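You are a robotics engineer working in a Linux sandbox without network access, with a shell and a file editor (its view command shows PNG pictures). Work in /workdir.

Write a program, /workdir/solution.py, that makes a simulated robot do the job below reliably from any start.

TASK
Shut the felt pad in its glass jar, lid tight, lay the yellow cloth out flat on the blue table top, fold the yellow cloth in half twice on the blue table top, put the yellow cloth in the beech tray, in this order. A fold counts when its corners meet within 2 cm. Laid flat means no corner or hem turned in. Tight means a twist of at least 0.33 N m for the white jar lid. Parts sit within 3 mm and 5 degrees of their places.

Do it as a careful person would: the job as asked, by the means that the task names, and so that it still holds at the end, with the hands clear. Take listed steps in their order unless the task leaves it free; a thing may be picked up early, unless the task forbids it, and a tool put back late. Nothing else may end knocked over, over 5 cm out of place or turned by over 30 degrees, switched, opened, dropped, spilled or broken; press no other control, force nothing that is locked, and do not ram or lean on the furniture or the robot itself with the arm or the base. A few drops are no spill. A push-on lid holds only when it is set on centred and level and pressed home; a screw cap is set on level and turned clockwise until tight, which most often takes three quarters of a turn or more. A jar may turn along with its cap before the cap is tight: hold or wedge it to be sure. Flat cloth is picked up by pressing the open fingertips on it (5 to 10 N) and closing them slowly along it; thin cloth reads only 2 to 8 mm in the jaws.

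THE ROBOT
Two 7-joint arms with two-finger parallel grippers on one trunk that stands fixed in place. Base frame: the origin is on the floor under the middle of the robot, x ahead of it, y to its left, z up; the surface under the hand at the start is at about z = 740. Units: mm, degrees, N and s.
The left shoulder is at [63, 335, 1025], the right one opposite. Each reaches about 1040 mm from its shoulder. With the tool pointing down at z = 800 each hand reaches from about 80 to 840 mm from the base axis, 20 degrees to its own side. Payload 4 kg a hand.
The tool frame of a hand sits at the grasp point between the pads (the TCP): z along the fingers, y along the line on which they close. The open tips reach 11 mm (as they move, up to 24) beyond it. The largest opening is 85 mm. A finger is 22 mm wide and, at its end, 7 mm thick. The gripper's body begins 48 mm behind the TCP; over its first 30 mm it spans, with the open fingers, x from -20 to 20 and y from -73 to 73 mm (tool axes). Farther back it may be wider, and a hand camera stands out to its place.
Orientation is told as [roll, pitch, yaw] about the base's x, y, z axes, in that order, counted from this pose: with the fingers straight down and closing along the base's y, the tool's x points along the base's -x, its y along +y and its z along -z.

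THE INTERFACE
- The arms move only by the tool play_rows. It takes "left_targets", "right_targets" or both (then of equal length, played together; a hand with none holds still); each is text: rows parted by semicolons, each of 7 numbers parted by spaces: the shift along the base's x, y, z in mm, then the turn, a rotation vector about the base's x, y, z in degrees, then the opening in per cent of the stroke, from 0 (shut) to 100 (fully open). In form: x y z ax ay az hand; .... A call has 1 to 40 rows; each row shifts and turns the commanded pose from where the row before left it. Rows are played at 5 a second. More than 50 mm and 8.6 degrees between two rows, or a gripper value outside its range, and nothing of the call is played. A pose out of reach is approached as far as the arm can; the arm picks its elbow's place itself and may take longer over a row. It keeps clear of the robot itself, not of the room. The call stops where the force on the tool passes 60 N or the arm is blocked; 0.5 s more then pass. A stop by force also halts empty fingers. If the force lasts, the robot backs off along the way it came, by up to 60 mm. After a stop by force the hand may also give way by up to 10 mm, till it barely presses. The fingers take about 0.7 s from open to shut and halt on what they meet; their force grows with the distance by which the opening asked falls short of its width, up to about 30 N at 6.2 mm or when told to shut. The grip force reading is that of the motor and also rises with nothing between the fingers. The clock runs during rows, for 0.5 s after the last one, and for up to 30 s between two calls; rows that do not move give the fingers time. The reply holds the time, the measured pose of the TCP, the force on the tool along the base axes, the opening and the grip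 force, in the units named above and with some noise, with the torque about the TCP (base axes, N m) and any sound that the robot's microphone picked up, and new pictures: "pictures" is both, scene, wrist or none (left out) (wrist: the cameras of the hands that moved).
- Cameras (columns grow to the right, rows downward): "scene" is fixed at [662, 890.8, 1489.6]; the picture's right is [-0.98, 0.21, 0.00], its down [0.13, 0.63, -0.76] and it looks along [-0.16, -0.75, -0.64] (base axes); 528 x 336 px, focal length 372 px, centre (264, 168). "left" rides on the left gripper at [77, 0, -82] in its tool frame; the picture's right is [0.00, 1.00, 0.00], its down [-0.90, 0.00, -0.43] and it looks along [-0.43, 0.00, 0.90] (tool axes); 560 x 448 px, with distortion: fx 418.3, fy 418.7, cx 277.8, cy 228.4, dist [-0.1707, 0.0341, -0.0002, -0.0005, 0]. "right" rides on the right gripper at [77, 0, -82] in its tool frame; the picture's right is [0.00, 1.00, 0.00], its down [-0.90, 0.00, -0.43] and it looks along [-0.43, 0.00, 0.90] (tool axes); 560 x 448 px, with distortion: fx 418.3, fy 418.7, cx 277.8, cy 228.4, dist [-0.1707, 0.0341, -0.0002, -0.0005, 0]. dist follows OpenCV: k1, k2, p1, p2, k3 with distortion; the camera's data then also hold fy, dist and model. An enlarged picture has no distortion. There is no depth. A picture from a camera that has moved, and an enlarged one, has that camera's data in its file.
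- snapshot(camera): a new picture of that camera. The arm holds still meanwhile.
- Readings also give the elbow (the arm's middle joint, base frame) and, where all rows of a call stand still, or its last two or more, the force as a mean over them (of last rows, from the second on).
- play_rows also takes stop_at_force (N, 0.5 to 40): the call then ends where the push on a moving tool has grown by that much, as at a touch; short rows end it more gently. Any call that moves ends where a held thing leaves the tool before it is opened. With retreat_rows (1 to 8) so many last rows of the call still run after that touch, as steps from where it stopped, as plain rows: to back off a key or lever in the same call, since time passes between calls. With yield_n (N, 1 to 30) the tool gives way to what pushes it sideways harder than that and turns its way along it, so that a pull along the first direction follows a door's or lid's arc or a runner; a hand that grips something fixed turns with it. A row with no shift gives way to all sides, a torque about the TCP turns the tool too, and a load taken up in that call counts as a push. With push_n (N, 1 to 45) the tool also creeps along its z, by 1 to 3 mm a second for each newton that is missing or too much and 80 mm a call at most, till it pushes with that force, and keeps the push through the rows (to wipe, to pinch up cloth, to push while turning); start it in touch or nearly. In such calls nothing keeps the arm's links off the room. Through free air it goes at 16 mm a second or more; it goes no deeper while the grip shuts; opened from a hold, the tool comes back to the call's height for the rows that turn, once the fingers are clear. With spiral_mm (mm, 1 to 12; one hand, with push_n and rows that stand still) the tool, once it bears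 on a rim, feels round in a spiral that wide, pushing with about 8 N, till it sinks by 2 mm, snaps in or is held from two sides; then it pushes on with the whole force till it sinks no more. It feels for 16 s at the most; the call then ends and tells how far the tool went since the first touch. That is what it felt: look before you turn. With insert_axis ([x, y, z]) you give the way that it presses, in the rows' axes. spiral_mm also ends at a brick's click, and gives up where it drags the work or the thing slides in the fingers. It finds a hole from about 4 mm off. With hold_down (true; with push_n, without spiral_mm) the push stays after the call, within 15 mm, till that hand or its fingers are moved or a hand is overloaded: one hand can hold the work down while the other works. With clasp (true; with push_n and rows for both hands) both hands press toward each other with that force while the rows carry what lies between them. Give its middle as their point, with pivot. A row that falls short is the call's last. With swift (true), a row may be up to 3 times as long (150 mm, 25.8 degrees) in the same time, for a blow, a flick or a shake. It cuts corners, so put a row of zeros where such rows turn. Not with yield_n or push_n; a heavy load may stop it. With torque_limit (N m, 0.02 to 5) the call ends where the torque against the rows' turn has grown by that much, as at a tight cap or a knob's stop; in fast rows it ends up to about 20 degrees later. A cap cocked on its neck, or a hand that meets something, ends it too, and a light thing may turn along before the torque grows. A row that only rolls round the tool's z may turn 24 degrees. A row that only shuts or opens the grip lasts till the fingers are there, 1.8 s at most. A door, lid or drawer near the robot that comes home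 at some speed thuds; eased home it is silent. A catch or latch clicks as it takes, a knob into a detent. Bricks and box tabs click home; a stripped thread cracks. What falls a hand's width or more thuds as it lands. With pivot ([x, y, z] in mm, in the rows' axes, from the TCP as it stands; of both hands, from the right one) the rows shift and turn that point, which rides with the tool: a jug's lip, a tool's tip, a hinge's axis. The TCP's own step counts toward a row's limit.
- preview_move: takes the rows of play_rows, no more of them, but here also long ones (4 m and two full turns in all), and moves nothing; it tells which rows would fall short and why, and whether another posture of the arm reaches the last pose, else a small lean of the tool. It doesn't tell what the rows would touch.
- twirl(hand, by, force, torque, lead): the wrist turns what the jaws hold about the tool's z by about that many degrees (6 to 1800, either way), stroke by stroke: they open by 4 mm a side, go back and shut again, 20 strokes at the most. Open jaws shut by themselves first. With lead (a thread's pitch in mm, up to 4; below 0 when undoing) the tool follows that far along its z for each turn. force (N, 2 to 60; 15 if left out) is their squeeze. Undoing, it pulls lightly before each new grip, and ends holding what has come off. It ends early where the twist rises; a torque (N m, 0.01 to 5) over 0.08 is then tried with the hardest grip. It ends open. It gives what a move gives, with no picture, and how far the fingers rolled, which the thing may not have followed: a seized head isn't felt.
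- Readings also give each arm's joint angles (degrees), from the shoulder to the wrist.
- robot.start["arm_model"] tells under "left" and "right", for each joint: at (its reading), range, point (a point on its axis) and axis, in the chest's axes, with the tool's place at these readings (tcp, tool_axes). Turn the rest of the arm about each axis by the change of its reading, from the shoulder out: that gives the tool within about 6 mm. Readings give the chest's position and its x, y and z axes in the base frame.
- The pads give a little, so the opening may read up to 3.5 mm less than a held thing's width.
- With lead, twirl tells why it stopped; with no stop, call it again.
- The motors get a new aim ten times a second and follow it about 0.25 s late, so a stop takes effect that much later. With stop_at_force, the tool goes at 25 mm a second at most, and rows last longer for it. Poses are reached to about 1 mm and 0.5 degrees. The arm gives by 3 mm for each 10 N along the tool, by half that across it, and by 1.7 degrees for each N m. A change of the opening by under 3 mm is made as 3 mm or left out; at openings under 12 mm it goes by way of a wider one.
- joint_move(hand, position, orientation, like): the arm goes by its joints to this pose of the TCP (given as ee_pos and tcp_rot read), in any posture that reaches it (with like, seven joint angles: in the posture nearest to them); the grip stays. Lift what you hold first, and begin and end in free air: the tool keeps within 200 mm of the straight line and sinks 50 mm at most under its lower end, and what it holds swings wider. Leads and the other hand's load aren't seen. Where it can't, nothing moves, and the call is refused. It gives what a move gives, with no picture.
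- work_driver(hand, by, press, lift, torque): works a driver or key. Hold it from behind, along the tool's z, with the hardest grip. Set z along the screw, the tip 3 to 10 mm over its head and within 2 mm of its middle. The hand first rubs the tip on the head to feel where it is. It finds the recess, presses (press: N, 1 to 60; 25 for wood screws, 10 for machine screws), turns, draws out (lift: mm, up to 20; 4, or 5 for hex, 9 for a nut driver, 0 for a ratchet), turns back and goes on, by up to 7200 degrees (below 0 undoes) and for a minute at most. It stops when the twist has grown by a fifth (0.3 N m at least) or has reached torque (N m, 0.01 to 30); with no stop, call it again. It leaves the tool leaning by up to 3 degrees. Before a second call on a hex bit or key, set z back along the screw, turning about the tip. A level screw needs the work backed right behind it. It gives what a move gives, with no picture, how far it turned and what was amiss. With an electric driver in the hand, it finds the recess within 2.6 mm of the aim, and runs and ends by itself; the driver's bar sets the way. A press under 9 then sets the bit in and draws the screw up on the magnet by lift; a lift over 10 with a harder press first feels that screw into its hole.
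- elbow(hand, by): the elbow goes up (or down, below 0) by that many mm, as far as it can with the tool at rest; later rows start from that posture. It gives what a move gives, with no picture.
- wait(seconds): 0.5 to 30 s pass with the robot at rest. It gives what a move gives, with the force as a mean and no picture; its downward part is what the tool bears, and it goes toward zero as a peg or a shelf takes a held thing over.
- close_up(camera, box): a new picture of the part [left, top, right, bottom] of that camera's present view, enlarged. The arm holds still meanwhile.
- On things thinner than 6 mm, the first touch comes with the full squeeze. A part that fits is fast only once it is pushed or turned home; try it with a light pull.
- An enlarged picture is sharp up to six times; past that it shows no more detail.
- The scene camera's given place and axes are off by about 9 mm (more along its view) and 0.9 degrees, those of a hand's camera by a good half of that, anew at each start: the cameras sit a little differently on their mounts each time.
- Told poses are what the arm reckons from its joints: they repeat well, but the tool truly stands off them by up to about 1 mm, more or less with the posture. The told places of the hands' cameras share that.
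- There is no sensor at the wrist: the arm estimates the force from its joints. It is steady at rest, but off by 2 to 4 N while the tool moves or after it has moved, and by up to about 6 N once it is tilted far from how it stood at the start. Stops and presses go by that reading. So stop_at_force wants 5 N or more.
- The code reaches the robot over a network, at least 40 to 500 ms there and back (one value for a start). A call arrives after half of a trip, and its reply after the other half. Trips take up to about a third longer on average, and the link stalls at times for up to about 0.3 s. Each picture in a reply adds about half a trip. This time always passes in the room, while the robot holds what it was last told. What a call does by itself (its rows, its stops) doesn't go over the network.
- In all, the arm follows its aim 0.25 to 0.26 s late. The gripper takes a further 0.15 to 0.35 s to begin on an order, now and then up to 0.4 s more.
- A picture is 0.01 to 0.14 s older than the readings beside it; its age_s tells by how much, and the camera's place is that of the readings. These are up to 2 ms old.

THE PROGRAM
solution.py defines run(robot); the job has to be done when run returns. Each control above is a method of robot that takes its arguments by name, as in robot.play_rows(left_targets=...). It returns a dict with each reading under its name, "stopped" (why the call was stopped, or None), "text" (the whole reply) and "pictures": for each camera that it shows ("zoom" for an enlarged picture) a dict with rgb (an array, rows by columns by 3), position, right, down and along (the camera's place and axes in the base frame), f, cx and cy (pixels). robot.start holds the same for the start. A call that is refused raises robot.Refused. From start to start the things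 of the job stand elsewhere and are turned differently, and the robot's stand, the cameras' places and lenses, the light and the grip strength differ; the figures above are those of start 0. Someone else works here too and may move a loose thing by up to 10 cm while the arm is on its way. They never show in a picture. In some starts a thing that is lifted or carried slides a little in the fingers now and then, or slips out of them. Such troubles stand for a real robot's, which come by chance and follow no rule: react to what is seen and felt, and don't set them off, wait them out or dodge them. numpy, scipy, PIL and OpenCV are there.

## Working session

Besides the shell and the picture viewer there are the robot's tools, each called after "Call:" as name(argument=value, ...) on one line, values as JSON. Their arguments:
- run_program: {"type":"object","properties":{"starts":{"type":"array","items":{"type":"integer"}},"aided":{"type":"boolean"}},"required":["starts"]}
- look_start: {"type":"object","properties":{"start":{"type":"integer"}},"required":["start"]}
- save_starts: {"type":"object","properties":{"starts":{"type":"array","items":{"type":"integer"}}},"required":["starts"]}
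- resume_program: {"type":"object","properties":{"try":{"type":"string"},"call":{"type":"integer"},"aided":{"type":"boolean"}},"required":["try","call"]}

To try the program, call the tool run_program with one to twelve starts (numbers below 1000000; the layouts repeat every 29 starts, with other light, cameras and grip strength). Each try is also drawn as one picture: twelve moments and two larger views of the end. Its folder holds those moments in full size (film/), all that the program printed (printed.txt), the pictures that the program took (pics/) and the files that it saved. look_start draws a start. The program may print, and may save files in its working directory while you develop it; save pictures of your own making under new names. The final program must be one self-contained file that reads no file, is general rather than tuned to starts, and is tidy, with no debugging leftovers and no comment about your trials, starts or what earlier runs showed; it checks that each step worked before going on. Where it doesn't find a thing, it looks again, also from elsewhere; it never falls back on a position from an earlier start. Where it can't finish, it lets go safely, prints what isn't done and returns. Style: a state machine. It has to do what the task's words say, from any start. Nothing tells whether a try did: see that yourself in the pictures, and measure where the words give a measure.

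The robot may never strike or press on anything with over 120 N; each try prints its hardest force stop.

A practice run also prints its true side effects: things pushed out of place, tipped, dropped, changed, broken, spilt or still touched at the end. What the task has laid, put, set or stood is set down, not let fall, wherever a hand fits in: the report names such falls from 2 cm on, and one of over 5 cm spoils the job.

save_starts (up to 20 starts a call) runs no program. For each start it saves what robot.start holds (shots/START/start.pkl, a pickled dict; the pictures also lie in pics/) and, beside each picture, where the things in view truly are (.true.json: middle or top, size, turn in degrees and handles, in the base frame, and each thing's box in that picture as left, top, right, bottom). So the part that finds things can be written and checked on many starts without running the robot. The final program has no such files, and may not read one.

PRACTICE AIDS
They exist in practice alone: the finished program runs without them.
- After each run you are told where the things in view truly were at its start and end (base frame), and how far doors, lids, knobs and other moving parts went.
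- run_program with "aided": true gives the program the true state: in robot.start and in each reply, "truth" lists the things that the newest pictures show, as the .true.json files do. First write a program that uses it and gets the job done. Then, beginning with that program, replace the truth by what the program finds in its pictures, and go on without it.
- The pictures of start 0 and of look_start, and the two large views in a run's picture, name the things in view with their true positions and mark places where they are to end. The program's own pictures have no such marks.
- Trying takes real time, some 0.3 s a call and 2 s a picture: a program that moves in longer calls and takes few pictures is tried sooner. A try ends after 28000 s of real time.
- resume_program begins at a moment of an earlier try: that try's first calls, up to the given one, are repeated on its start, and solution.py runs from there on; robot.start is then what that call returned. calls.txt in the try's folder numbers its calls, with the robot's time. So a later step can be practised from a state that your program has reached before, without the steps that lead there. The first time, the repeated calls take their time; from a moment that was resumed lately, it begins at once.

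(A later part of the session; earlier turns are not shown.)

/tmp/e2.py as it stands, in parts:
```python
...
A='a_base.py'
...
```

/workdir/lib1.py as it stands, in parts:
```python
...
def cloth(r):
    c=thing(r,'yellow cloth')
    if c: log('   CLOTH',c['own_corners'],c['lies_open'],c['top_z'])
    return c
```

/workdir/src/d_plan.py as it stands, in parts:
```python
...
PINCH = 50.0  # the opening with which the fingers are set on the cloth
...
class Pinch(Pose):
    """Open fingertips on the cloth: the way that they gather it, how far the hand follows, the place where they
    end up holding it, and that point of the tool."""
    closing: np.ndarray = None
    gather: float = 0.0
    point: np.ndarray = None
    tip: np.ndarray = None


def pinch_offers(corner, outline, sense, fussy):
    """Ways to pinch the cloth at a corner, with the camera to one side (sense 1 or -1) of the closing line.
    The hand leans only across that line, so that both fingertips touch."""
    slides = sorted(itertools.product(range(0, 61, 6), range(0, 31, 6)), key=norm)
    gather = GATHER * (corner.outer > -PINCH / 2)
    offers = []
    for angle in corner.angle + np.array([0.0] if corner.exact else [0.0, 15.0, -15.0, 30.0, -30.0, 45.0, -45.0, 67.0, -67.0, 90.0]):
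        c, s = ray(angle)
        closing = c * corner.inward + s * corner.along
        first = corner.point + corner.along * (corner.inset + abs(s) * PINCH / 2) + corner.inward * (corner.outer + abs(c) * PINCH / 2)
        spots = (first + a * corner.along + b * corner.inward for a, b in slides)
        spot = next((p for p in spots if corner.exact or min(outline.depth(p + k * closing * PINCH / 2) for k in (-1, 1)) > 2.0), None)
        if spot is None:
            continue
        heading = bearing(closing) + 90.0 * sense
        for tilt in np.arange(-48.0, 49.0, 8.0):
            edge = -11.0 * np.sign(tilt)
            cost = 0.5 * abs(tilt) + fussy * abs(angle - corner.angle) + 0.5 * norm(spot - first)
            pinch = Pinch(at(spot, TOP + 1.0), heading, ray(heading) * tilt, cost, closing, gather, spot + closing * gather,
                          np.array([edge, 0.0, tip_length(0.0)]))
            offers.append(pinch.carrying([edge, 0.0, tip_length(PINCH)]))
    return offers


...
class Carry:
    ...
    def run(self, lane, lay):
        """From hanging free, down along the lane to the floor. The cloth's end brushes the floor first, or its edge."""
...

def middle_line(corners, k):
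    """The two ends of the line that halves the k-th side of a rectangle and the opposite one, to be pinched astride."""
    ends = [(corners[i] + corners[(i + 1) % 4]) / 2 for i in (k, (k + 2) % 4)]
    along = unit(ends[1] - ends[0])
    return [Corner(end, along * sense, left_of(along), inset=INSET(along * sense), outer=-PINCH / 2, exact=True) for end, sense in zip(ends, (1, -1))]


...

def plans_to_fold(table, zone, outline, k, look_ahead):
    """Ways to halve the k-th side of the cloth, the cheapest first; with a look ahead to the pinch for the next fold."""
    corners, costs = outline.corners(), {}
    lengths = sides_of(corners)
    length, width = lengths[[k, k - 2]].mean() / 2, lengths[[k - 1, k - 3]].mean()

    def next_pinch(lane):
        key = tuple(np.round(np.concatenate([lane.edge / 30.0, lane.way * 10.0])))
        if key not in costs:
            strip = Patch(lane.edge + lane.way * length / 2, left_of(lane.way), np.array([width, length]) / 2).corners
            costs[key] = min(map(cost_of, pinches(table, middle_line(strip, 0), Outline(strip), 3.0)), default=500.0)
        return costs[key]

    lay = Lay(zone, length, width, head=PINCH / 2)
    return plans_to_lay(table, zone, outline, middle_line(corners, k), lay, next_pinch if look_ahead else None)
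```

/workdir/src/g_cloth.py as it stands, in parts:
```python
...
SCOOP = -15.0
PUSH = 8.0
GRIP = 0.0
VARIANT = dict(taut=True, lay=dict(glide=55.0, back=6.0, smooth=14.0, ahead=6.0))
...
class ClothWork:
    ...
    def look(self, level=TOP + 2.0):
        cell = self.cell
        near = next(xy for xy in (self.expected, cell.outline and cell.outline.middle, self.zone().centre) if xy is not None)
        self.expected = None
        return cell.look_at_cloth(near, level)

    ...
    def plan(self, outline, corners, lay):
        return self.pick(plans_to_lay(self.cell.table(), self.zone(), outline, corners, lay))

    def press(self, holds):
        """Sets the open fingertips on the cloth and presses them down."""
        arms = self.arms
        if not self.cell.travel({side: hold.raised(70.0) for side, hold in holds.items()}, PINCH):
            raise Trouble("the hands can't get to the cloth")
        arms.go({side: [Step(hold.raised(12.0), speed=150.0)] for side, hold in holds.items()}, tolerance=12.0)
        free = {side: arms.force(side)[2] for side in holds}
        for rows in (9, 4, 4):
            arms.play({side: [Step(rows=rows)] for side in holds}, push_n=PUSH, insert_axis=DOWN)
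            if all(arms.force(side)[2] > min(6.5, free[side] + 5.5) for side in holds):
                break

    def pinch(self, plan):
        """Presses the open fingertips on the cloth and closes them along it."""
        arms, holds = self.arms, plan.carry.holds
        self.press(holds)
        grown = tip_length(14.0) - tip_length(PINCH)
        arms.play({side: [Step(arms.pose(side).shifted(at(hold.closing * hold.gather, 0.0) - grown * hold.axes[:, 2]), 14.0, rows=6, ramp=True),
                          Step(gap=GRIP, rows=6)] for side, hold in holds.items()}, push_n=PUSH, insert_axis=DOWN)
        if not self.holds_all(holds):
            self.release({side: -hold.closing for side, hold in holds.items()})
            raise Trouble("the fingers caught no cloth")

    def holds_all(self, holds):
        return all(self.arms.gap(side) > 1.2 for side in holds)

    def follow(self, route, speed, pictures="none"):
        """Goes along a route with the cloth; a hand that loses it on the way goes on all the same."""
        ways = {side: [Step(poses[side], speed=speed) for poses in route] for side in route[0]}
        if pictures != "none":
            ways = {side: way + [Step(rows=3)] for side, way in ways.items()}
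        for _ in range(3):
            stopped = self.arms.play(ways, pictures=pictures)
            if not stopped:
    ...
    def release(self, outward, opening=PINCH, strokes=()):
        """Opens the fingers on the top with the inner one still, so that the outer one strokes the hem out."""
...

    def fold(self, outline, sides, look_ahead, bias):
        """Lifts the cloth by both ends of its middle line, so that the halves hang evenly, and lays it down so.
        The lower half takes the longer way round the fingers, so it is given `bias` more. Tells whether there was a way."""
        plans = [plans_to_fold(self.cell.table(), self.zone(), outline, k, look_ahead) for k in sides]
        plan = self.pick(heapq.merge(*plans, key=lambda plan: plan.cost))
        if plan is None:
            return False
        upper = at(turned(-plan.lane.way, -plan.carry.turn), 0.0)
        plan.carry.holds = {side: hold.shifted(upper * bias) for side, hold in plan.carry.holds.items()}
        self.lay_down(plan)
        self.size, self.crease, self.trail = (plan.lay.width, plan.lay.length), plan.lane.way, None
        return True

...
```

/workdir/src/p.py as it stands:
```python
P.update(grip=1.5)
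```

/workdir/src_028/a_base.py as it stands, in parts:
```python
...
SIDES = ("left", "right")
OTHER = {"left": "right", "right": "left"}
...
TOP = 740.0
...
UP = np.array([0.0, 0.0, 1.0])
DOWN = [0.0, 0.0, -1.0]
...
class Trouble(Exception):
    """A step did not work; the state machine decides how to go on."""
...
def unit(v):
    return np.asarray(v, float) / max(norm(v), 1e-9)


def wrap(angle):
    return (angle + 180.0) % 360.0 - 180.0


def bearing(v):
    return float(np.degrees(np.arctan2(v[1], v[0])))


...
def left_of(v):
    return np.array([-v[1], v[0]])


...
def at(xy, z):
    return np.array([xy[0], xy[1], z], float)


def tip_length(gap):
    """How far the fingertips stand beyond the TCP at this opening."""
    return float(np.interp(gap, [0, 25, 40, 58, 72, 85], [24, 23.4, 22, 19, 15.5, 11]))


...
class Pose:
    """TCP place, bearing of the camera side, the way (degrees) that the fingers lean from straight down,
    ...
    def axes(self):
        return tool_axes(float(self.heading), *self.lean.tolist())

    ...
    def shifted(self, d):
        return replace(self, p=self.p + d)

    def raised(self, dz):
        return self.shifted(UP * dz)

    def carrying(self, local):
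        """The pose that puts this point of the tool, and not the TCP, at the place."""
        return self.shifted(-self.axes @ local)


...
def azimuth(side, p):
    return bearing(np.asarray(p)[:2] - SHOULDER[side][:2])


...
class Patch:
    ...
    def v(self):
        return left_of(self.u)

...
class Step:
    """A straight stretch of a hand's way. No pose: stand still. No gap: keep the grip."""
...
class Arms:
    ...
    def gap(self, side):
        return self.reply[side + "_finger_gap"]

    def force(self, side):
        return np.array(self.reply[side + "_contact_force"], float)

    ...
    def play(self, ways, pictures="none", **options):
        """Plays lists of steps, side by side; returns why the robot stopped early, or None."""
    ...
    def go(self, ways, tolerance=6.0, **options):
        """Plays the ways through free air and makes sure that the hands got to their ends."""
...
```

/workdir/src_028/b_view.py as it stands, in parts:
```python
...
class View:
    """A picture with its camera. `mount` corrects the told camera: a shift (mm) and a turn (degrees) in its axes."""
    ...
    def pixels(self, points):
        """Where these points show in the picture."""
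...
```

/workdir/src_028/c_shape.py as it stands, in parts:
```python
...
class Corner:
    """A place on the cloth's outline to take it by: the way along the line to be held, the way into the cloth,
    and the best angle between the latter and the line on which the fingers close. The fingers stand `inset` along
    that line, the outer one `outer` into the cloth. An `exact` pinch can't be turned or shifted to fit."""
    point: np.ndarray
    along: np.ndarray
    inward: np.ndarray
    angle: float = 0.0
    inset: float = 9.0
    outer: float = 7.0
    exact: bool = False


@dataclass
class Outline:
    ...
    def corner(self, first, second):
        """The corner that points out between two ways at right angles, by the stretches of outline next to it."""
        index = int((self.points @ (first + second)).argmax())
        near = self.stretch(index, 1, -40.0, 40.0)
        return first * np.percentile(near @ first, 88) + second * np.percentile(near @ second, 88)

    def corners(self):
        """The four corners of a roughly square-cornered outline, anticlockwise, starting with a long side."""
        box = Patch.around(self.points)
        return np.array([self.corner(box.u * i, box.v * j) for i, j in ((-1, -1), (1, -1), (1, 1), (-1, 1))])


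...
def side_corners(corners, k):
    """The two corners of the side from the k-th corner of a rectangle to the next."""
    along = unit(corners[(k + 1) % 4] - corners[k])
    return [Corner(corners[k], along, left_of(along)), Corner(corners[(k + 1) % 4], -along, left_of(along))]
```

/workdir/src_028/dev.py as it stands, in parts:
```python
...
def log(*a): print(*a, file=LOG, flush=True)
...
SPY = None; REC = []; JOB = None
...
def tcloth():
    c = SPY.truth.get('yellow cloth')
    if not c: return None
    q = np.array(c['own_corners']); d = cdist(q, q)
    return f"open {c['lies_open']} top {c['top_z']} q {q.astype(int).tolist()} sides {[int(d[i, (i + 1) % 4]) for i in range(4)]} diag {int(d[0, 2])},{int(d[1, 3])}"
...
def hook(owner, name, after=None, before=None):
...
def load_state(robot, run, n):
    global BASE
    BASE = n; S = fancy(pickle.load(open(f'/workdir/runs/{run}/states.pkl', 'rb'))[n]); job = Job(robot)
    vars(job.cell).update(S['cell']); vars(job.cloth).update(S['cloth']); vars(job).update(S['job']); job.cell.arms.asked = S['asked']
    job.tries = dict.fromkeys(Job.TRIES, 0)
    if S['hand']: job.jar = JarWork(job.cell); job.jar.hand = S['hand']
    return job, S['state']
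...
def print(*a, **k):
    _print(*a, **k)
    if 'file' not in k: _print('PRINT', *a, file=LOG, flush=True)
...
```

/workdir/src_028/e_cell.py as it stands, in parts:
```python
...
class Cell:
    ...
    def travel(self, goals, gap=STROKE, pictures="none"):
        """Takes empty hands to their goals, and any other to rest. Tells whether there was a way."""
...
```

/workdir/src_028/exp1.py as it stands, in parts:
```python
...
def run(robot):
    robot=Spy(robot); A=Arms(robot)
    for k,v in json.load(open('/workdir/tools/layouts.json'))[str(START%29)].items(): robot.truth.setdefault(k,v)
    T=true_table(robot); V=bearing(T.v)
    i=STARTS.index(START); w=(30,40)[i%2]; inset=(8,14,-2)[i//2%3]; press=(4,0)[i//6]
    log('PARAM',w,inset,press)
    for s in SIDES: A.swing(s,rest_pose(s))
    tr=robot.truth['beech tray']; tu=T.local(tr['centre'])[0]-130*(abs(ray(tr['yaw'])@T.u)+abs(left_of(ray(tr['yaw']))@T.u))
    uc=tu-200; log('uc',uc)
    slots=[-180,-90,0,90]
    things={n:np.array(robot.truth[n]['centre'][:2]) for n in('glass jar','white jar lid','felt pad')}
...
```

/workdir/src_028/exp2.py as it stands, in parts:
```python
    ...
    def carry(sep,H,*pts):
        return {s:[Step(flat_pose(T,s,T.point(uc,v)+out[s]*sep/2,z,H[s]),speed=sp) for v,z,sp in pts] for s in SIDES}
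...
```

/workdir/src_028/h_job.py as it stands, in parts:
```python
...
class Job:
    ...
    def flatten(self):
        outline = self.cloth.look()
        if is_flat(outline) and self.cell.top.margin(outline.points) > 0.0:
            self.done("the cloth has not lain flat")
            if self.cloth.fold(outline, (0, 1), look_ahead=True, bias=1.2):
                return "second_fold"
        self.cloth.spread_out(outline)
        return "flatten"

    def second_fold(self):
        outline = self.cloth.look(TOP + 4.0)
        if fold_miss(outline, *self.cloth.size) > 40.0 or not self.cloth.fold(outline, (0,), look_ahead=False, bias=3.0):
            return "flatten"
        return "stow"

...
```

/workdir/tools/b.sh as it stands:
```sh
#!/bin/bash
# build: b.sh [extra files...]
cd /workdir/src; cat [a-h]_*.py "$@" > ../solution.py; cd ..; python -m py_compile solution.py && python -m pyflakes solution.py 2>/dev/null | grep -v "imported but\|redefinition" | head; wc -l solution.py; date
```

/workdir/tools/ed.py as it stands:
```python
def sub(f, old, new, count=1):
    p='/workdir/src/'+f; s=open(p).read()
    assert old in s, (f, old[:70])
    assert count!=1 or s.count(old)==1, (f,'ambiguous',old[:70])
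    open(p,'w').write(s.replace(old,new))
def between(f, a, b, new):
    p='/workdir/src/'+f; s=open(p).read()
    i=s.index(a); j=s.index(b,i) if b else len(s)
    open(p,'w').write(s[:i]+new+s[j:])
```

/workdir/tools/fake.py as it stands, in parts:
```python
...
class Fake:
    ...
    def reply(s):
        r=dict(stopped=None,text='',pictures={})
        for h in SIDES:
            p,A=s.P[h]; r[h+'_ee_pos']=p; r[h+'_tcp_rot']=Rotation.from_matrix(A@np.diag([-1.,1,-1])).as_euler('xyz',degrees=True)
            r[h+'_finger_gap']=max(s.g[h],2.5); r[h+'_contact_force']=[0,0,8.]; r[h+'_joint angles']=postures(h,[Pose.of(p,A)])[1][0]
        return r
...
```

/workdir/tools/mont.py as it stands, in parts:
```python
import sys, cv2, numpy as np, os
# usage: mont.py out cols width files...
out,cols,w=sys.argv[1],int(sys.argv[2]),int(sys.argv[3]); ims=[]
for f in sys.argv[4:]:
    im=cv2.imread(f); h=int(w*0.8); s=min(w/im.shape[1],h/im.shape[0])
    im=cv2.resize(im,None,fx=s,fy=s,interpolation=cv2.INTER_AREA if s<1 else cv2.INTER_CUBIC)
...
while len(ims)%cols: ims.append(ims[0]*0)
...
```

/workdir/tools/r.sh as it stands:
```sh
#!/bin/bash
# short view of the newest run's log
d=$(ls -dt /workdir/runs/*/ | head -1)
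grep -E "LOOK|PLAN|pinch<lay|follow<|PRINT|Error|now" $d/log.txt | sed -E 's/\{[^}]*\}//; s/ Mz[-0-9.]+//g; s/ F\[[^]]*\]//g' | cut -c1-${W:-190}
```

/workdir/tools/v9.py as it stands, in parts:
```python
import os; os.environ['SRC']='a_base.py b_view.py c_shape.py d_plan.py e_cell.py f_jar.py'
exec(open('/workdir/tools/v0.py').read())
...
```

View /workdir/out/m.png

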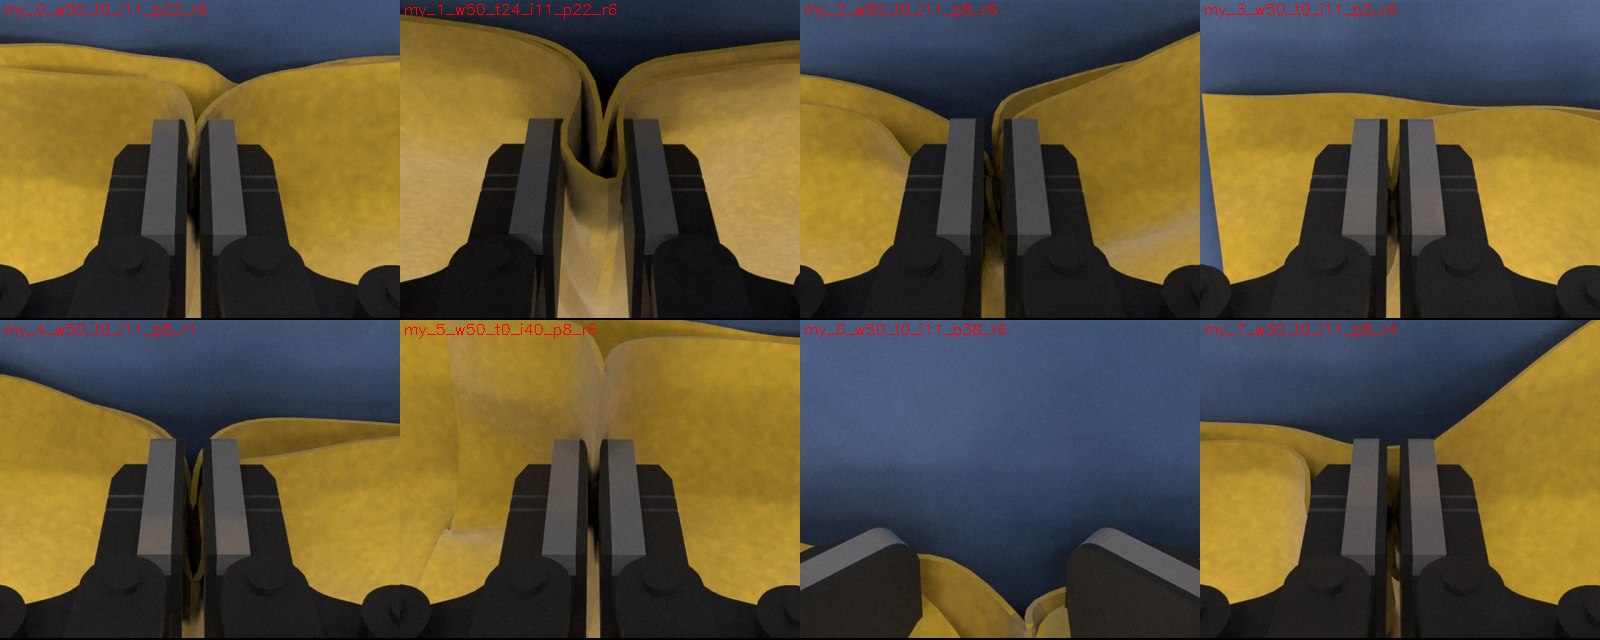

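```bash
cd /workdir && cat > src/exp8.py <<'E'

STOP = lambda name, clock: False
def main(robot):
    job, state = load_state(robot, '028_start3', 174); A = job.cell.arms; cell = job.cell; s = 'right'; o = 'left'; k = [0]
    def shot(tag):
        r = SPY.close_up(camera=s, box=[150, 150, 410, 390])['pictures']['zoom']['rgb']
        cv2.imwrite(f'my_{k[0]:02d}_{tag}.png', r[:, :, ::-1]); k[0] += 1
        log('   now', tag, *[f"{A.gap(s)}/{A.reply[s + '_grasp_force']:.0f} z {A.pose(s).p[2]:.1f}" for s in SIDES], tcloth())
    W = P['w']; tilt = P['tilt']
    pose = Pose(at((538. + P['inset'], 29.), TOP + 1.), 180., (tilt, 0.)).carrying([11. * np.sign(tilt), 0, tip_length(W)])
    far = Pose(at((722. - 14., 29.), TOP + 1.), 0., (0., 0.)).carrying([0., 0, tip_length(50.)])
    cell.travel({s: pose.raised(70.), o: far.raised(70.)}, 50.)
    A.go({s: [Step(pose.raised(12.), W, speed=150.)], o: [Step(far.raised(12.), speed=150.)]}, tolerance=12.)
    A.play({h: [Step(rows=9)] for h in SIDES}, push_n=8., insert_axis=DOWN)
    A.play({h: [Step(gap=14., rows=6, ramp=True), Step(gap=0., rows=2)] for h in SIDES}, push_n=8., insert_axis=DOWN); shot('pinched')
    low = A.pose(s)
    A.play({h: [Step(A.pose(h).raised(P['up']), speed=60.), Step(rows=2)] for h in SIDES}); shot('up')
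    A.play({s: [Step(gap=P['open'], rows=3, ramp=True), Step(rows=2)]}); shot('open')
    A.play({s: [Step(low.raised(P['hover']), speed=60.), Step(rows=2)]}); shot('down')
    A.play({s: [Step(gap=25., rows=2, ramp=True), Step(rows=1)]}); shot('half')
    A.play({s: [Step(gap=0., rows=2, ramp=True), Step(rows=2)]}); shot('shut')
    for z in (830., 990.):
        A.play({s: [Step(A.pose(s).raised(z - A.pose(s).p[2]), speed=100.), Step(rows=2)] for s in SIDES}); shot(f'up{z:.0f}')
P = dict(w=50., tilt=20., inset=11., up=30., open=70., hover=5.)
E
tools/b.sh dev.py exp8.py
```

```text
1964 solution.py
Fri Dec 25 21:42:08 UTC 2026
```

Call:
resume_program(try="028_start3", call=174, aided=true)

```text
start 3: the program ran to its end; ended at 490 s after 21 calls; force stops 0; side effects: buff cloth is still touched; picture: runs/038_start3/film.png
truly, at the start (base frame, mm): glass jar middle [612.0, 37.0, 770.0], turned 30.0 degrees; felt pad middle [754.0, 148.0, 752.0], turned -19.0 degrees; white jar lid middle [623.0, 242.0, 747.0], turned 144.0 degrees; yellow cloth middle [683.0, -120.0, 764.0], its own corners [[663.0, -126.0, 741.0], [650.0, -242.0, 741.0], [787.0, -109.0, 741.0], [732.0, 23.0, 749.0]], 22% lying open; blue table top top [700.0, -140.0, 740.0], turned 90.0 degrees; cloth tray top [734.0, -454.0, 746.0], turned -98.0 degrees
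truly, at the end (base frame, mm): glass jar middle [503.0, 322.0, 770.0], turned -49.0 degrees; white jar lid middle [503.0, 322.0, 796.0], turned 130.0 degrees; yellow cloth middle [615.0, 32.0, 814.0], its own corners [[511.0, 45.0, 751.0], [516.0, 8.0, 751.0], [523.0, -4.0, 741.0], [522.0, 59.0, 741.0]], 14% lying open; blue table top top [700.0, -140.0, 740.0], turned 90.0 degrees
```

```bash
cd /workdir && W=150 tools/r.sh | tail -9; d=runs/038_start3; python tools/mont.py out/m.png 4 400 $d/my_*.png
```

```text
   now pinched 6.4/8 z 766.1 4.8/3 z 767.9 open 0.47 top 762.0 q [[538, 188, 743], [539, -129, 743], [544, -139, 741], [546, 194, 742]] sides [317, 11
   now up 6.4/7 z 789.1 2.3/24 z 792.4 open 0.46 top 785.0 q [[535, 185, 742], [539, -129, 743], [545, -139, 741], [545, 194, 742]] sides [314, 11, 33
   now open 6.4/7 z 789.0 70.5/0 z 792.2 open 0.46 top 780.0 q [[535, 185, 742], [539, -128, 743], [546, -139, 741], [546, 194, 742]] sides [313, 13, 
   now down 6.4/8 z 789.1 70.5/0 z 773.1 open 0.46 top 780.0 q [[536, 185, 742], [540, -128, 743], [546, -139, 741], [546, 194, 742]] sides [313, 12, 
   now half 6.4/7 z 789.0 25.6/0 z 773.1 open 0.46 top 780.0 q [[536, 184, 742], [540, -128, 743], [546, -139, 741], [546, 193, 742]] sides [312, 12, 
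   now shut 6.4/7 z 789.2 4.4/3 z 773.1 open 0.44 top 781.0 q [[531, 176, 741], [531, -111, 743], [540, -128, 741], [544, 190, 742]] sides [287, 19, 3
   now up830 6.4/7 z 829.6 4.4/3 z 830.3 open 0.38 top 834.0 q [[528, 147, 741], [528, -85, 743], [537, -102, 741], [541, 162, 742]] sides [232, 19, 2
   now up990 6.4/6 z 900.2 4.4/3 z 918.8 open 0.14 top 923.0 q [[511, 45, 751], [516, 8, 751], [523, -4, 741], [522, 60, 741]] sides [37, 17, 64, 21] 
```

View /workdir/out/m.png

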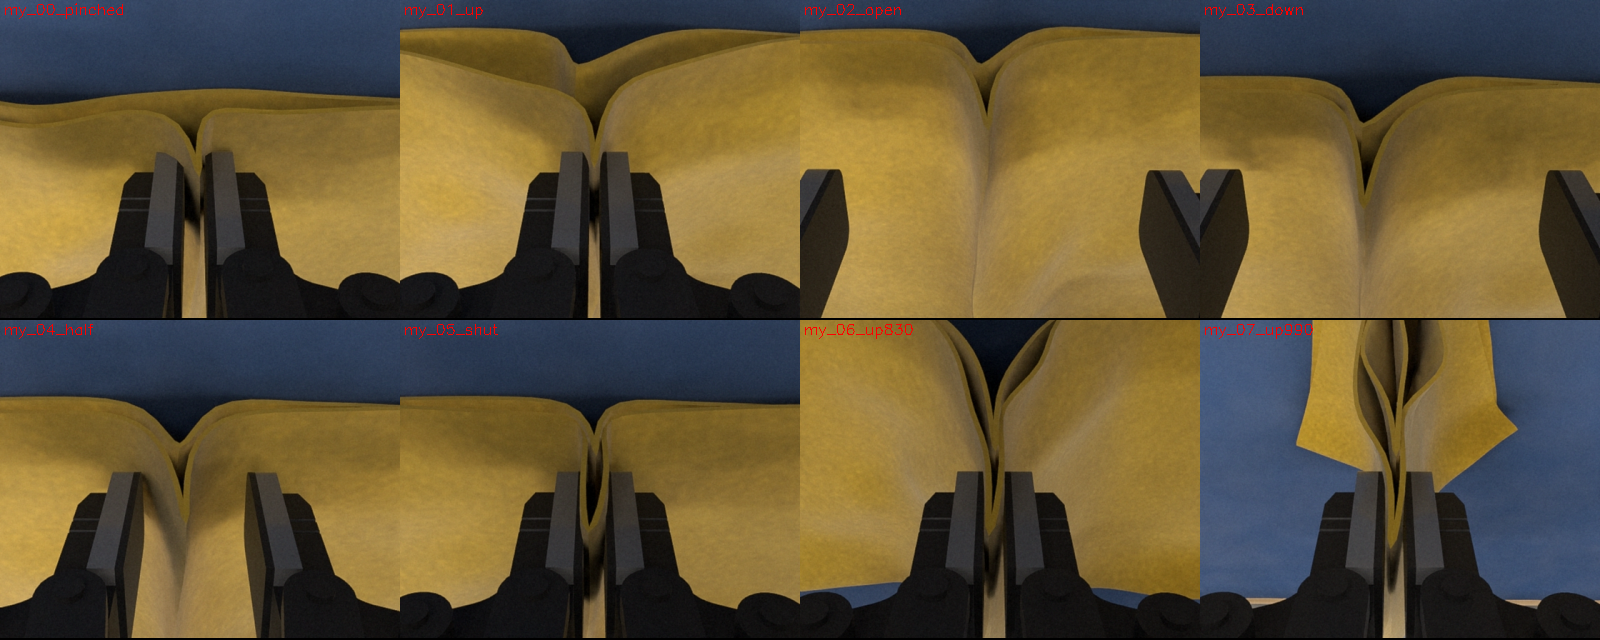

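```bash
cd /workdir && python - <<'E'
import sys; sys.path.insert(0,'/workdir/tools')
from ed import *
sub('exp8.py',"P = dict(w=50., tilt=20., inset=11., up=30., open=70., hover=5.)","P = dict(w=26., tilt=24., inset=11., up=55., open=60., hover=22.)")
sub('exp8.py',"[Step(gap=14., rows=6, ramp=True), Step(gap=0., rows=2)] for h","[Step(gap=14., rows=3, ramp=True), Step(gap=0., rows=2)] for h")
sub('exp8.py',"for z in (830., 990.)","for z in (840., 890.)")
E
tools/b.sh dev.py exp8.py
```

```text
1964 solution.py
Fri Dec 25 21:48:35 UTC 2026
```

Call:
resume_program(try="028_start3", call=174, aided=true)

```text
start 3: the program ran to its end; ended at 480 s after 21 calls; force stops 0; side effects: buff cloth is still touched; picture: runs/039_start3/film.png
truly, at the start (base frame, mm): glass jar middle [612.0, 37.0, 770.0], turned 30.0 degrees; felt pad middle [754.0, 148.0, 752.0], turned -19.0 degrees; white jar lid middle [623.0, 242.0, 747.0], turned 144.0 degrees; yellow cloth middle [683.0, -120.0, 764.0], its own corners [[663.0, -126.0, 741.0], [650.0, -242.0, 741.0], [787.0, -109.0, 741.0], [732.0, 23.0, 749.0]], 22% lying open; blue table top top [700.0, -140.0, 740.0], turned 90.0 degrees; cloth tray top [734.0, -454.0, 746.0], turned -98.0 degrees
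truly, at the end (base frame, mm): glass jar middle [503.0, 322.0, 770.0], turned -49.0 degrees; white jar lid middle [503.0, 322.0, 796.0], turned 130.0 degrees; yellow cloth middle [631.0, 31.0, 792.0], its own corners [[548.0, 121.0, 743.0], [544.0, -52.0, 742.0], [547.0, -54.0, 741.0], [553.0, 120.0, 741.0]], 24% lying open; blue table top top [700.0, -140.0, 740.0], turned 90.0 degrees
```

```bash
cd /workdir && grep now runs/039_start3/log.txt | sed -E 's/open [0-9.]+ top/top/; s/q \[.*\]\] //; s/diag.*//'; d=runs/039_start3; python tools/mont.py out/m.png 4 400 $d/my_*.png
```

```text
   now pinched 7.5/6 z 766.1 0.0/20 z 768.3 top 758.0 sides [349, 4, 347, 5] 
   now up 7.2/5 z 813.9 0.0/20 z 817.5 top 805.0 sides [337, 4, 335, 5] 
   now open 7.2/5 z 813.8 60.1/0 z 817.3 top 805.0 sides [337, 4, 335, 5] 
   now down 7.2/5 z 813.8 60.1/0 z 791.0 top 805.0 sides [337, 5, 335, 5] 
   now half 7.2/5 z 813.8 24.8/0 z 791.2 top 805.0 sides [337, 5, 334, 6] 
   now shut 7.2/5 z 813.8 2.3/25 z 791.3 top 805.0 sides [314, 3, 315, 5] 
   now up840 7.2/5 z 839.8 2.3/25 z 839.1 top 832.0 sides [274, 3, 274, 4] 
   now up890 7.2/5 z 890.5 2.3/24 z 890.5 top 882.0 sides [173, 3, 174, 5] 
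```

View /workdir/out/m.png

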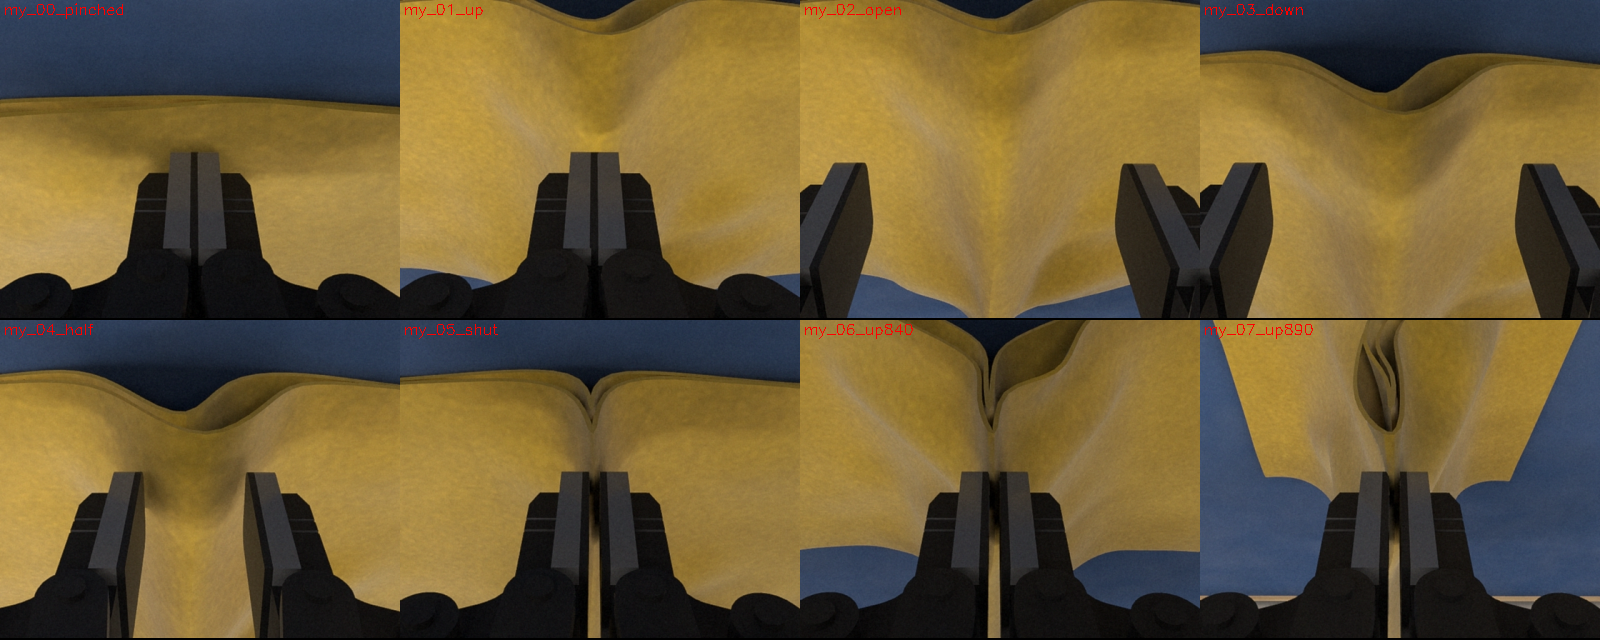

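```bash
cd /workdir && python - <<'E'
import sys; sys.path.insert(0,'/workdir/tools')
from ed import *
between('g_cloth.py','    def press(self, holds):','    def holds_all','''    def press(self, holds):
        """Presses the open fingertips down on the cloth."""
        arms = self.arms
        free = {side: arms.force(side)[2] for side in holds}
        for rows in (9, 4, 4):
            arms.play({side: [Step(rows=rows)] for side in holds}, push_n=8.0, insert_axis=DOWN)
            if all(arms.force(side)[2] > min(6.5, free[side] + 5.5) for side in holds):
                break

    def pinch(self, plan):
        """Presses the open fingertips on the cloth and closes them along it. That gets only the upper one of two loose
        layers, so a hand at such an edge waits till the other has raised both into a tent, and then shuts on that."""
        arms, holds = self.arms, plan.carry.holds
        if not self.cell.travel({side: hold.raised(70.0) for side, hold in holds.items()}, PINCH):
            raise Trouble("the hands can't get to the cloth")
        arms.go({side: [Step(hold.raised(12.0), speed=150.0)] for side, hold in holds.items()}, tolerance=12.0)
        pressing = {side: hold for side, hold in holds.items() if not hold.loose}
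        self.press(pressing)
        grown = tip_length(14.0) - tip_length(PINCH)
        arms.play({side: [Step(arms.pose(side).shifted(at(hold.closing * hold.gather, 0.0) - grown * hold.axes[:, 2]), 14.0, rows=6, ramp=True),
                          Step(gap=0.0, rows=6)] for side, hold in pressing.items()}, push_n=8.0, insert_axis=DOWN)
        for side in holds.keys() - pressing.keys():
            other = OTHER[side]
            arms.play({other: [Step(arms.pose(other).raised(TENT), speed=60.0), Step(rows=2)],
                       side: [Step(holds[side].raised(HOVER), 60.0)]})
            PEEKAT(self, 'tent')
            arms.play({side: [Step(gap=20.0, rows=2, ramp=True), Step(gap=0.0, rows=4)]})
            PEEKAT(self, 'shut')
        if not self.holds_all(holds):
            self.release({side: -hold.closing for side, hold in holds.items()})
            raise Trouble("the fingers caught no cloth")

''')
sub('g_cloth.py','PUSH = 8.0\nGRIP = 0.0','TENT, HOVER = 55.0, 11.0\nPEEKAT = lambda cloth, tag: None')
sub('d_plan.py',"    tip: np.ndarray = None\n","    tip: np.ndarray = None\n    loose: bool = False\n")
sub('d_plan.py',"np.array([edge, 0.0, tip_length(0.0)]))","np.array([edge, 0.0, tip_length(0.0)]), corner.loose)")
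sub('c_shape.py',"    exact: bool = False\n","    exact: bool = False\n    loose: bool = False\n")
between('d_plan.py','def middle_line','def plans_to_fold','''def middle_line(corners, k, crease=None):
    """The two ends of the line that halves the k-th side of a rectangle and the opposite one, to be pinched astride.
    If the cloth has a crease toward some way, its layers are loose at the other end."""
    ends = [(corners[i] + corners[(i + 1) % 4]) / 2 for i in (k, (k + 2) % 4)]
    along = unit(ends[1] - ends[0])
    return [Corner(end, way, left_of(along), inset=11.0, outer=-PINCH / 2, exact=True, loose=crease is not None and way @ crease > 0.0)
            for end, way in zip(ends, (along, -along))]


''')
sub('d_plan.py','def plans_to_fold(table, zone, outline, k, look_ahead):','def plans_to_fold(table, zone, outline, k, crease):')
sub('d_plan.py','middle_line(corners, k), lay, next_pinch if look_ahead else None)','middle_line(corners, k, crease), lay, next_pinch if crease is None else None)')
sub('g_cloth.py','def fold(self, outline, sides, look_ahead, bias):','def fold(self, outline, sides, crease, bias):')
sub('g_cloth.py','outline, k, look_ahead)','outline, k, crease)')
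sub('h_job.py','(0, 1), look_ahead=True, bias','(0, 1), None, bias')
sub('h_job.py','(0,), look_ahead=False, bias','(0,), self.cloth.crease, bias')
E
cat > src/exp6.py <<'E'

STOP = lambda name, clock: name == 'flatten' or name == 'stow' and not P.get('stow') and (JOB.cloth.look(TOP + 7.) and True)
P = dict(run='028_start3', n=174)
KK = [0]
def PEEKAT(c, tag):
    A = c.arms; v = View(SPY.snapshot(camera='scene')['pictures']['scene'])
    px = np.ravel(v.pixels(np.mean([A.pose(s).p for s in SIDES if A.asked[s] < 70], 0) - 40 * UP))
    r = SPY.close_up(camera='scene', box=[int(x) for x in (px[0] - 60, px[1] - 48, px[0] + 60, px[1] + 48)])['pictures']['zoom']['rgb']
    cv2.imwrite(f'my_{KK[0]:02d}_{tag}.png', r[:, :, ::-1]); KK[0] += 1
    log('   now', tag, *[f"{s[0]} {A.gap(s)}/{A.reply[s + '_grasp_force']:.0f}" for s in SIDES], tcloth())
hook(ClothWork, 'follow', lambda r, c, *a: PEEKAT(c, 'follow'))
def main(robot):
    global JOB
    JOB, state = load_state(robot, P['run'], P['n'])
    globals().update(P.get('set', {}))
    JOB.run(state)
E
cat > tools/r.sh <<'E'
#!/bin/bash
# short view of the newest run's log
d=$(ls -dt /workdir/runs/*/ | head -1)
grep -E "LOOK|PLAN|PRINT|Error|now" $d/log.txt | sed -E 's/whole True flat (True|False) //; s/open [0-9.]+ top/top/; /now/s/q \[.*\]\] //' | cut -c1-${W:-230}
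python /workdir/tools/mont.py /workdir/out/m.png ${C:-4} ${PW:-360} $d/my_*.png $(ls $d/pics/*zoom.png | tail -1)
E
echo "P.update(stow=True)" > src/p.py; tools/b.sh dev.py exp6.py p.py
```

```text
1967 solution.py
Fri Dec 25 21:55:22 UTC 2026
```

Call:
resume_program(try="028_start3", call=174, aided=true)

```text
start 3: the program ran to its end; ended at 550 s after 65 calls; force stops 0; side effects: none; picture: runs/040_start3/film.png
truly, at the start (base frame, mm): glass jar middle [612.0, 37.0, 770.0], turned 30.0 degrees; felt pad middle [754.0, 148.0, 752.0], turned -19.0 degrees; white jar lid middle [623.0, 242.0, 747.0], turned 144.0 degrees; yellow cloth middle [683.0, -120.0, 764.0], its own corners [[663.0, -126.0, 741.0], [650.0, -242.0, 741.0], [787.0, -109.0, 741.0], [732.0, 23.0, 749.0]], 22% lying open; blue table top top [700.0, -140.0, 740.0], turned 90.0 degrees; cloth tray top [734.0, -454.0, 746.0], turned -98.0 degrees
truly, at the end (base frame, mm): glass jar middle [503.0, 322.0, 770.0], turned -49.0 degrees; white jar lid middle [503.0, 322.0, 796.0], turned 130.0 degrees; yellow cloth middle [682.0, -409.0, 761.0], its own corners [[650.0, -457.0, 759.0], [618.0, -482.0, 747.0], [597.0, -262.0, 757.0], [577.0, -318.0, 753.0]], 29% lying open; blue table top top [700.0, -140.0, 740.0], turned 90.0 degrees; cloth tray top [734.0, -454.0, 746.0], turned -98.0 degrees; short maple divider middle [415.0, 542.0, 769.0], turned -90.0 degrees; short maple divider middle [415.0, 572.0, 769.0], turned -90.0 degrees; short maple divider middle [415.0, 602.0, 769.0], turned -90.0 degrees; short maple divider middle [415.0, 632.0, 769.0], turned -90.0 degrees; short maple divider middle [415.0, 662.0, 769.0], turned -90.0 degrees;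 slotted holder middle [415.0, 632.0, 750.0], turned -90.0 degrees; short maple divider middle [415.0, 692.0, 769.0], turned -90.0 degrees; short maple divider middle [415.0, 722.0, 769.0], turned -90.0 degrees
```

```bash
cd /workdir && tools/r.sh
```

```text
  LOOK share 0.506 sides [354. 186. 359. 187.] miss 7 TRUE top 748.0 q [[537, 209, 743], [538, -149, 743], [541, -152, 741], [538, 204, 741]] sides [358, 4, 356, 5] diag 361,353
  PLAN fold True span 165->0.0 cost 39 turn 90 way 90 edge [-115 -151] l[-165   14] cl-0 tilt8 r[-166 -150] cl-0 tilt24
   now tent l 3.2/2 r 60.1/0 top 808.0 sides [342, 4, 340, 5] diag 345,337
   now shut l 3.2/3 r 4.0/24 top 808.0 sides [320, 5, 320, 4] diag 323,317
   now follow l 2.3/25 r 4.0/25 top 989.0 sides [32, 22, 14, 9] diag 16,31
   now follow l 2.3/25 r 4.0/25 top 989.0 sides [41, 23, 16, 12] diag 22,35
   now follow l 2.3/24 r 4.0/24 top 800.0 sides [14, 13, 8, 9] diag 1,18
   now follow l 2.3/25 r 4.0/25 top 774.0 sides [16, 13, 8, 8] diag 3,19
  LOOK share 0.255 sides [184. 178. 189. 179.] miss 3 TRUE top 757.0 q [[547, -117, 745], [563, -117, 741], [549, -117, 744], [545, -108, 744]] sides [16, 14, 9, 9] diag 2,20
  PLAN fold False span 0->0.0 cost 77 turn -9 way 82 edge [305 -55] r[-116   -4] cl-88 tilt16
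   now follow l 85.2/0 r 12.7/23 top 973.0 sides [44, 79, 7, 77] diag 77,82
   now follow l 85.2/0 r 12.7/23 top 980.0 sides [37, 179, 40, 130] diag 166,139
   now follow l 85.2/0 r 12.7/23 top 812.0 sides [41, 203, 27, 169] diag 174,195
   now follow l 85.2/0 r 12.7/23 top 806.0 sides [43, 210, 53, 152] diag 191,164
  LOOK share 0.280 sides [300. 144. 260. 121.] miss 113 TRUE top 806.0 q [[650, -457, 759], [618, -482, 747], [597, -262, 757], [577, -318, 753]] sides [42, 221, 59, 157] diag 202,169
```

View /workdir/out/m.png

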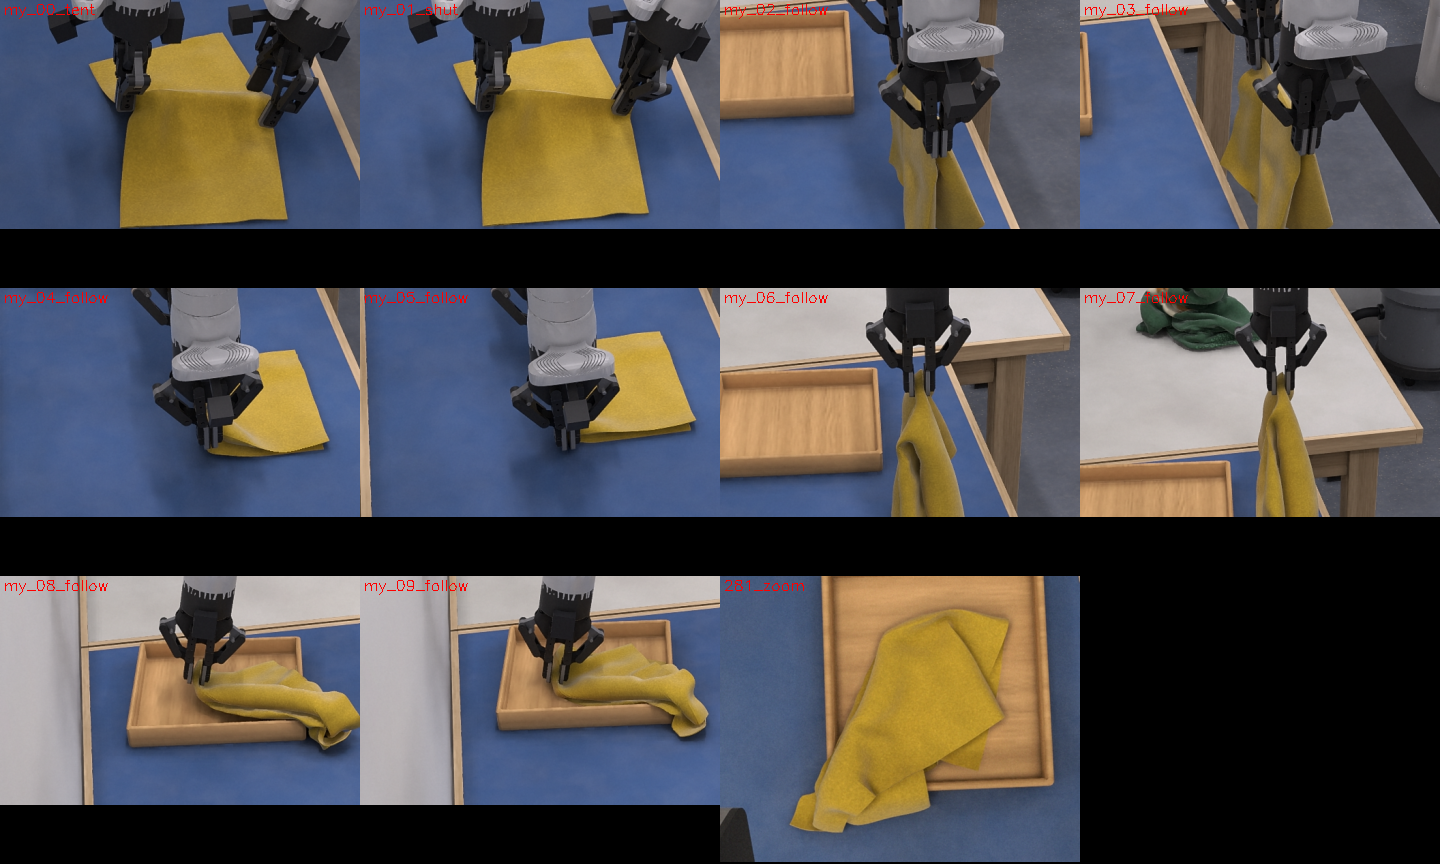

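```bash
cd /workdir && grep STATE runs/040_start3/log.txt; python - <<'E'
import json
L=json.load(open('/workdir/tools/layouts.json'))
print(type(L), (L['0'] if isinstance(L,dict) else L[0]))
E
cat > src/exp9.py <<'E'

STOP = lambda name, clock: False
def main(robot):
    job, state = load_state(robot, '040_start3', N); A = job.cell.arms; cell = job.cell; s = 'right'; k = [0]
    def shot(tag):
        r = SPY.close_up(camera=s, box=[140, 170, 420, 410])['pictures']['zoom']['rgb']
        cv2.imwrite(f'my_{k[0]:02d}_{tag}.png', r[:, :, ::-1]); k[0] += 1
        log('   now', tag, f"{A.gap(s)}/{A.reply[s + '_grasp_force']:.0f} z {A.pose(s).p[2]:.1f} F {A.force(s)}", tcloth())
    o = job.cloth.look(TOP + 7.); c = o.corners(); j = min(range(4), key=lambda k: side_corners(c, k)[0].inward @ job.cloth.crease)
    e = side_corners(c, j); mid = (e[0].point + e[1].point) / 2; cl = e[0].inward; h = bearing(cl) + 90.
    if abs(wrap(h - azimuth(s, mid))) > 150: h -= 180.
    inner = at(mid + cl * P['deep'], TOP + 7.)
    def pose(gap, slant):
        q = Pose(inner, h, cl * slant); y = np.sign(q.axes[:2, 1] @ cl)
        return q.carrying([0, y * gap / 2, tip_length(gap)])
    p0 = pose(P['w'], P['s0'])
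    cell.travel({s: p0.raised(70.)}, P['w'])
    A.go({s: [Step(p0.raised(12.), speed=150.)]}, tolerance=12.)
    A.play({s: [Step(rows=9)]}, push_n=6., insert_axis=DOWN); shot('pressed')
    d = A.pose(s).p - p0.p
    for g, sl in P['marks']:
        A.play({s: [Step(pose(g, sl).shifted(d), g, rows=3, ramp=True)]}, push_n=6., insert_axis=DOWN); shot(f'g{g:.0f}')
        d = A.pose(s).p - pose(g, sl).p
    A.play({s: [Step(gap=0., rows=3)]}, push_n=6., insert_axis=DOWN); shot('g0')
    for dz in (30., 70., 100.):
        A.play({s: [Step(A.pose(s).shifted(at(-cl * 20, dz)), speed=100.), Step(rows=2)]}); shot(f'up{dz:.0f}')
P = dict(w=55., s0=7., deep=40., marks=[(38., 11.), (26., 16.), (16., 24.)])
E
echo "N = $(grep 'STATE stow' runs/040_start3/log.txt | sed -E 's/.*n=([0-9]+).*/\1/')" > src/p.py; cat src/p.py; tools/b.sh dev.py exp9.py p.py; awk '$2>497 && $2<505' runs/040_start3/calls.txt
```

```text
STATE second_fold n=174 t=0 real=0
STATE stow n=207 t=502.2 real=213
STATE check n=236 t=544.7 real=334
STATE flatten n=239 t=549.0 real=340
<class 'dict'> {'beech tray': {'name': 'beech tray', 'centre': [573.0, -310.0, 757.0], 'size': [250.0, 260.0, 35.0], 'yaw': -62.0, 'tilt': 0, 'foot_top_z': [740.0, 775.0], 'box': [179, 92, 273, 149]}, 'blue table top': {'name': 'blue table top', 'top': [600.0, 10.0, 740.0], 'size': [1008.0, 470.0], 'yaw': 90.0}, 'glass jar': {'name': 'glass jar', 'centre': [453.0, 191.0, 770.0], 'size': [58.0, 58.0, 60.0], 'yaw': -68.0, 'tilt': 0, 'foot_top_z': [740.0, 800.0], 'box': [37, 49, 119, 117]}, 'felt pad': {'name': 'felt pad', 'centre': [549.0, 279.0, 752.0], 'size': [34.0, 34.0, 24.0], 'yaw': -8.0, 'tilt': 0, 'foot_top_z': [740.0, 764.0], 'box': [160, 152, 196, 188]}, 'white jar lid': {'name': 'white jar lid', 'centre': [563.0, 424.0, 747.0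], 'size': [59.0, 58.0, 14.0], 'yaw': -176.0, 'tilt': 0, 'foot_top_z': [740.0, 754.0], 'box': [286, 153, 341, 208]}, 'yellow cloth': {'name': 'yellow cloth', 'centre': [593.0, 35.0, 763.0], 'corners': [[489.0, 34.0, 748.0], [547.0, -93.0, 741.0], [691.0, -13.0, 752.0], [612.0, 189.0, 751.0]], 'top_z': 806.0, 'own_corners': [[574.0, 23.0, 741.0], [547.0, -93.0, 741.0], [671.0, 83.0, 741.0], [580.0, 193.0, 741.0]], 'lies_open': 0.27, 'box': [-25, 118, 114, 294]}, 'cloth tray': {'name': 'cloth tray', 'top': [573.0, -310.0, 746.0], 'size': [234.0, 244.0], 'yaw': -62.0}}
N = 207
1978 solution.py
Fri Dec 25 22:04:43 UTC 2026
205 498.6 s play_rows
206 500.9 s play_rows
207 502.2 s play_rows
208 502.4 s preview_move
```

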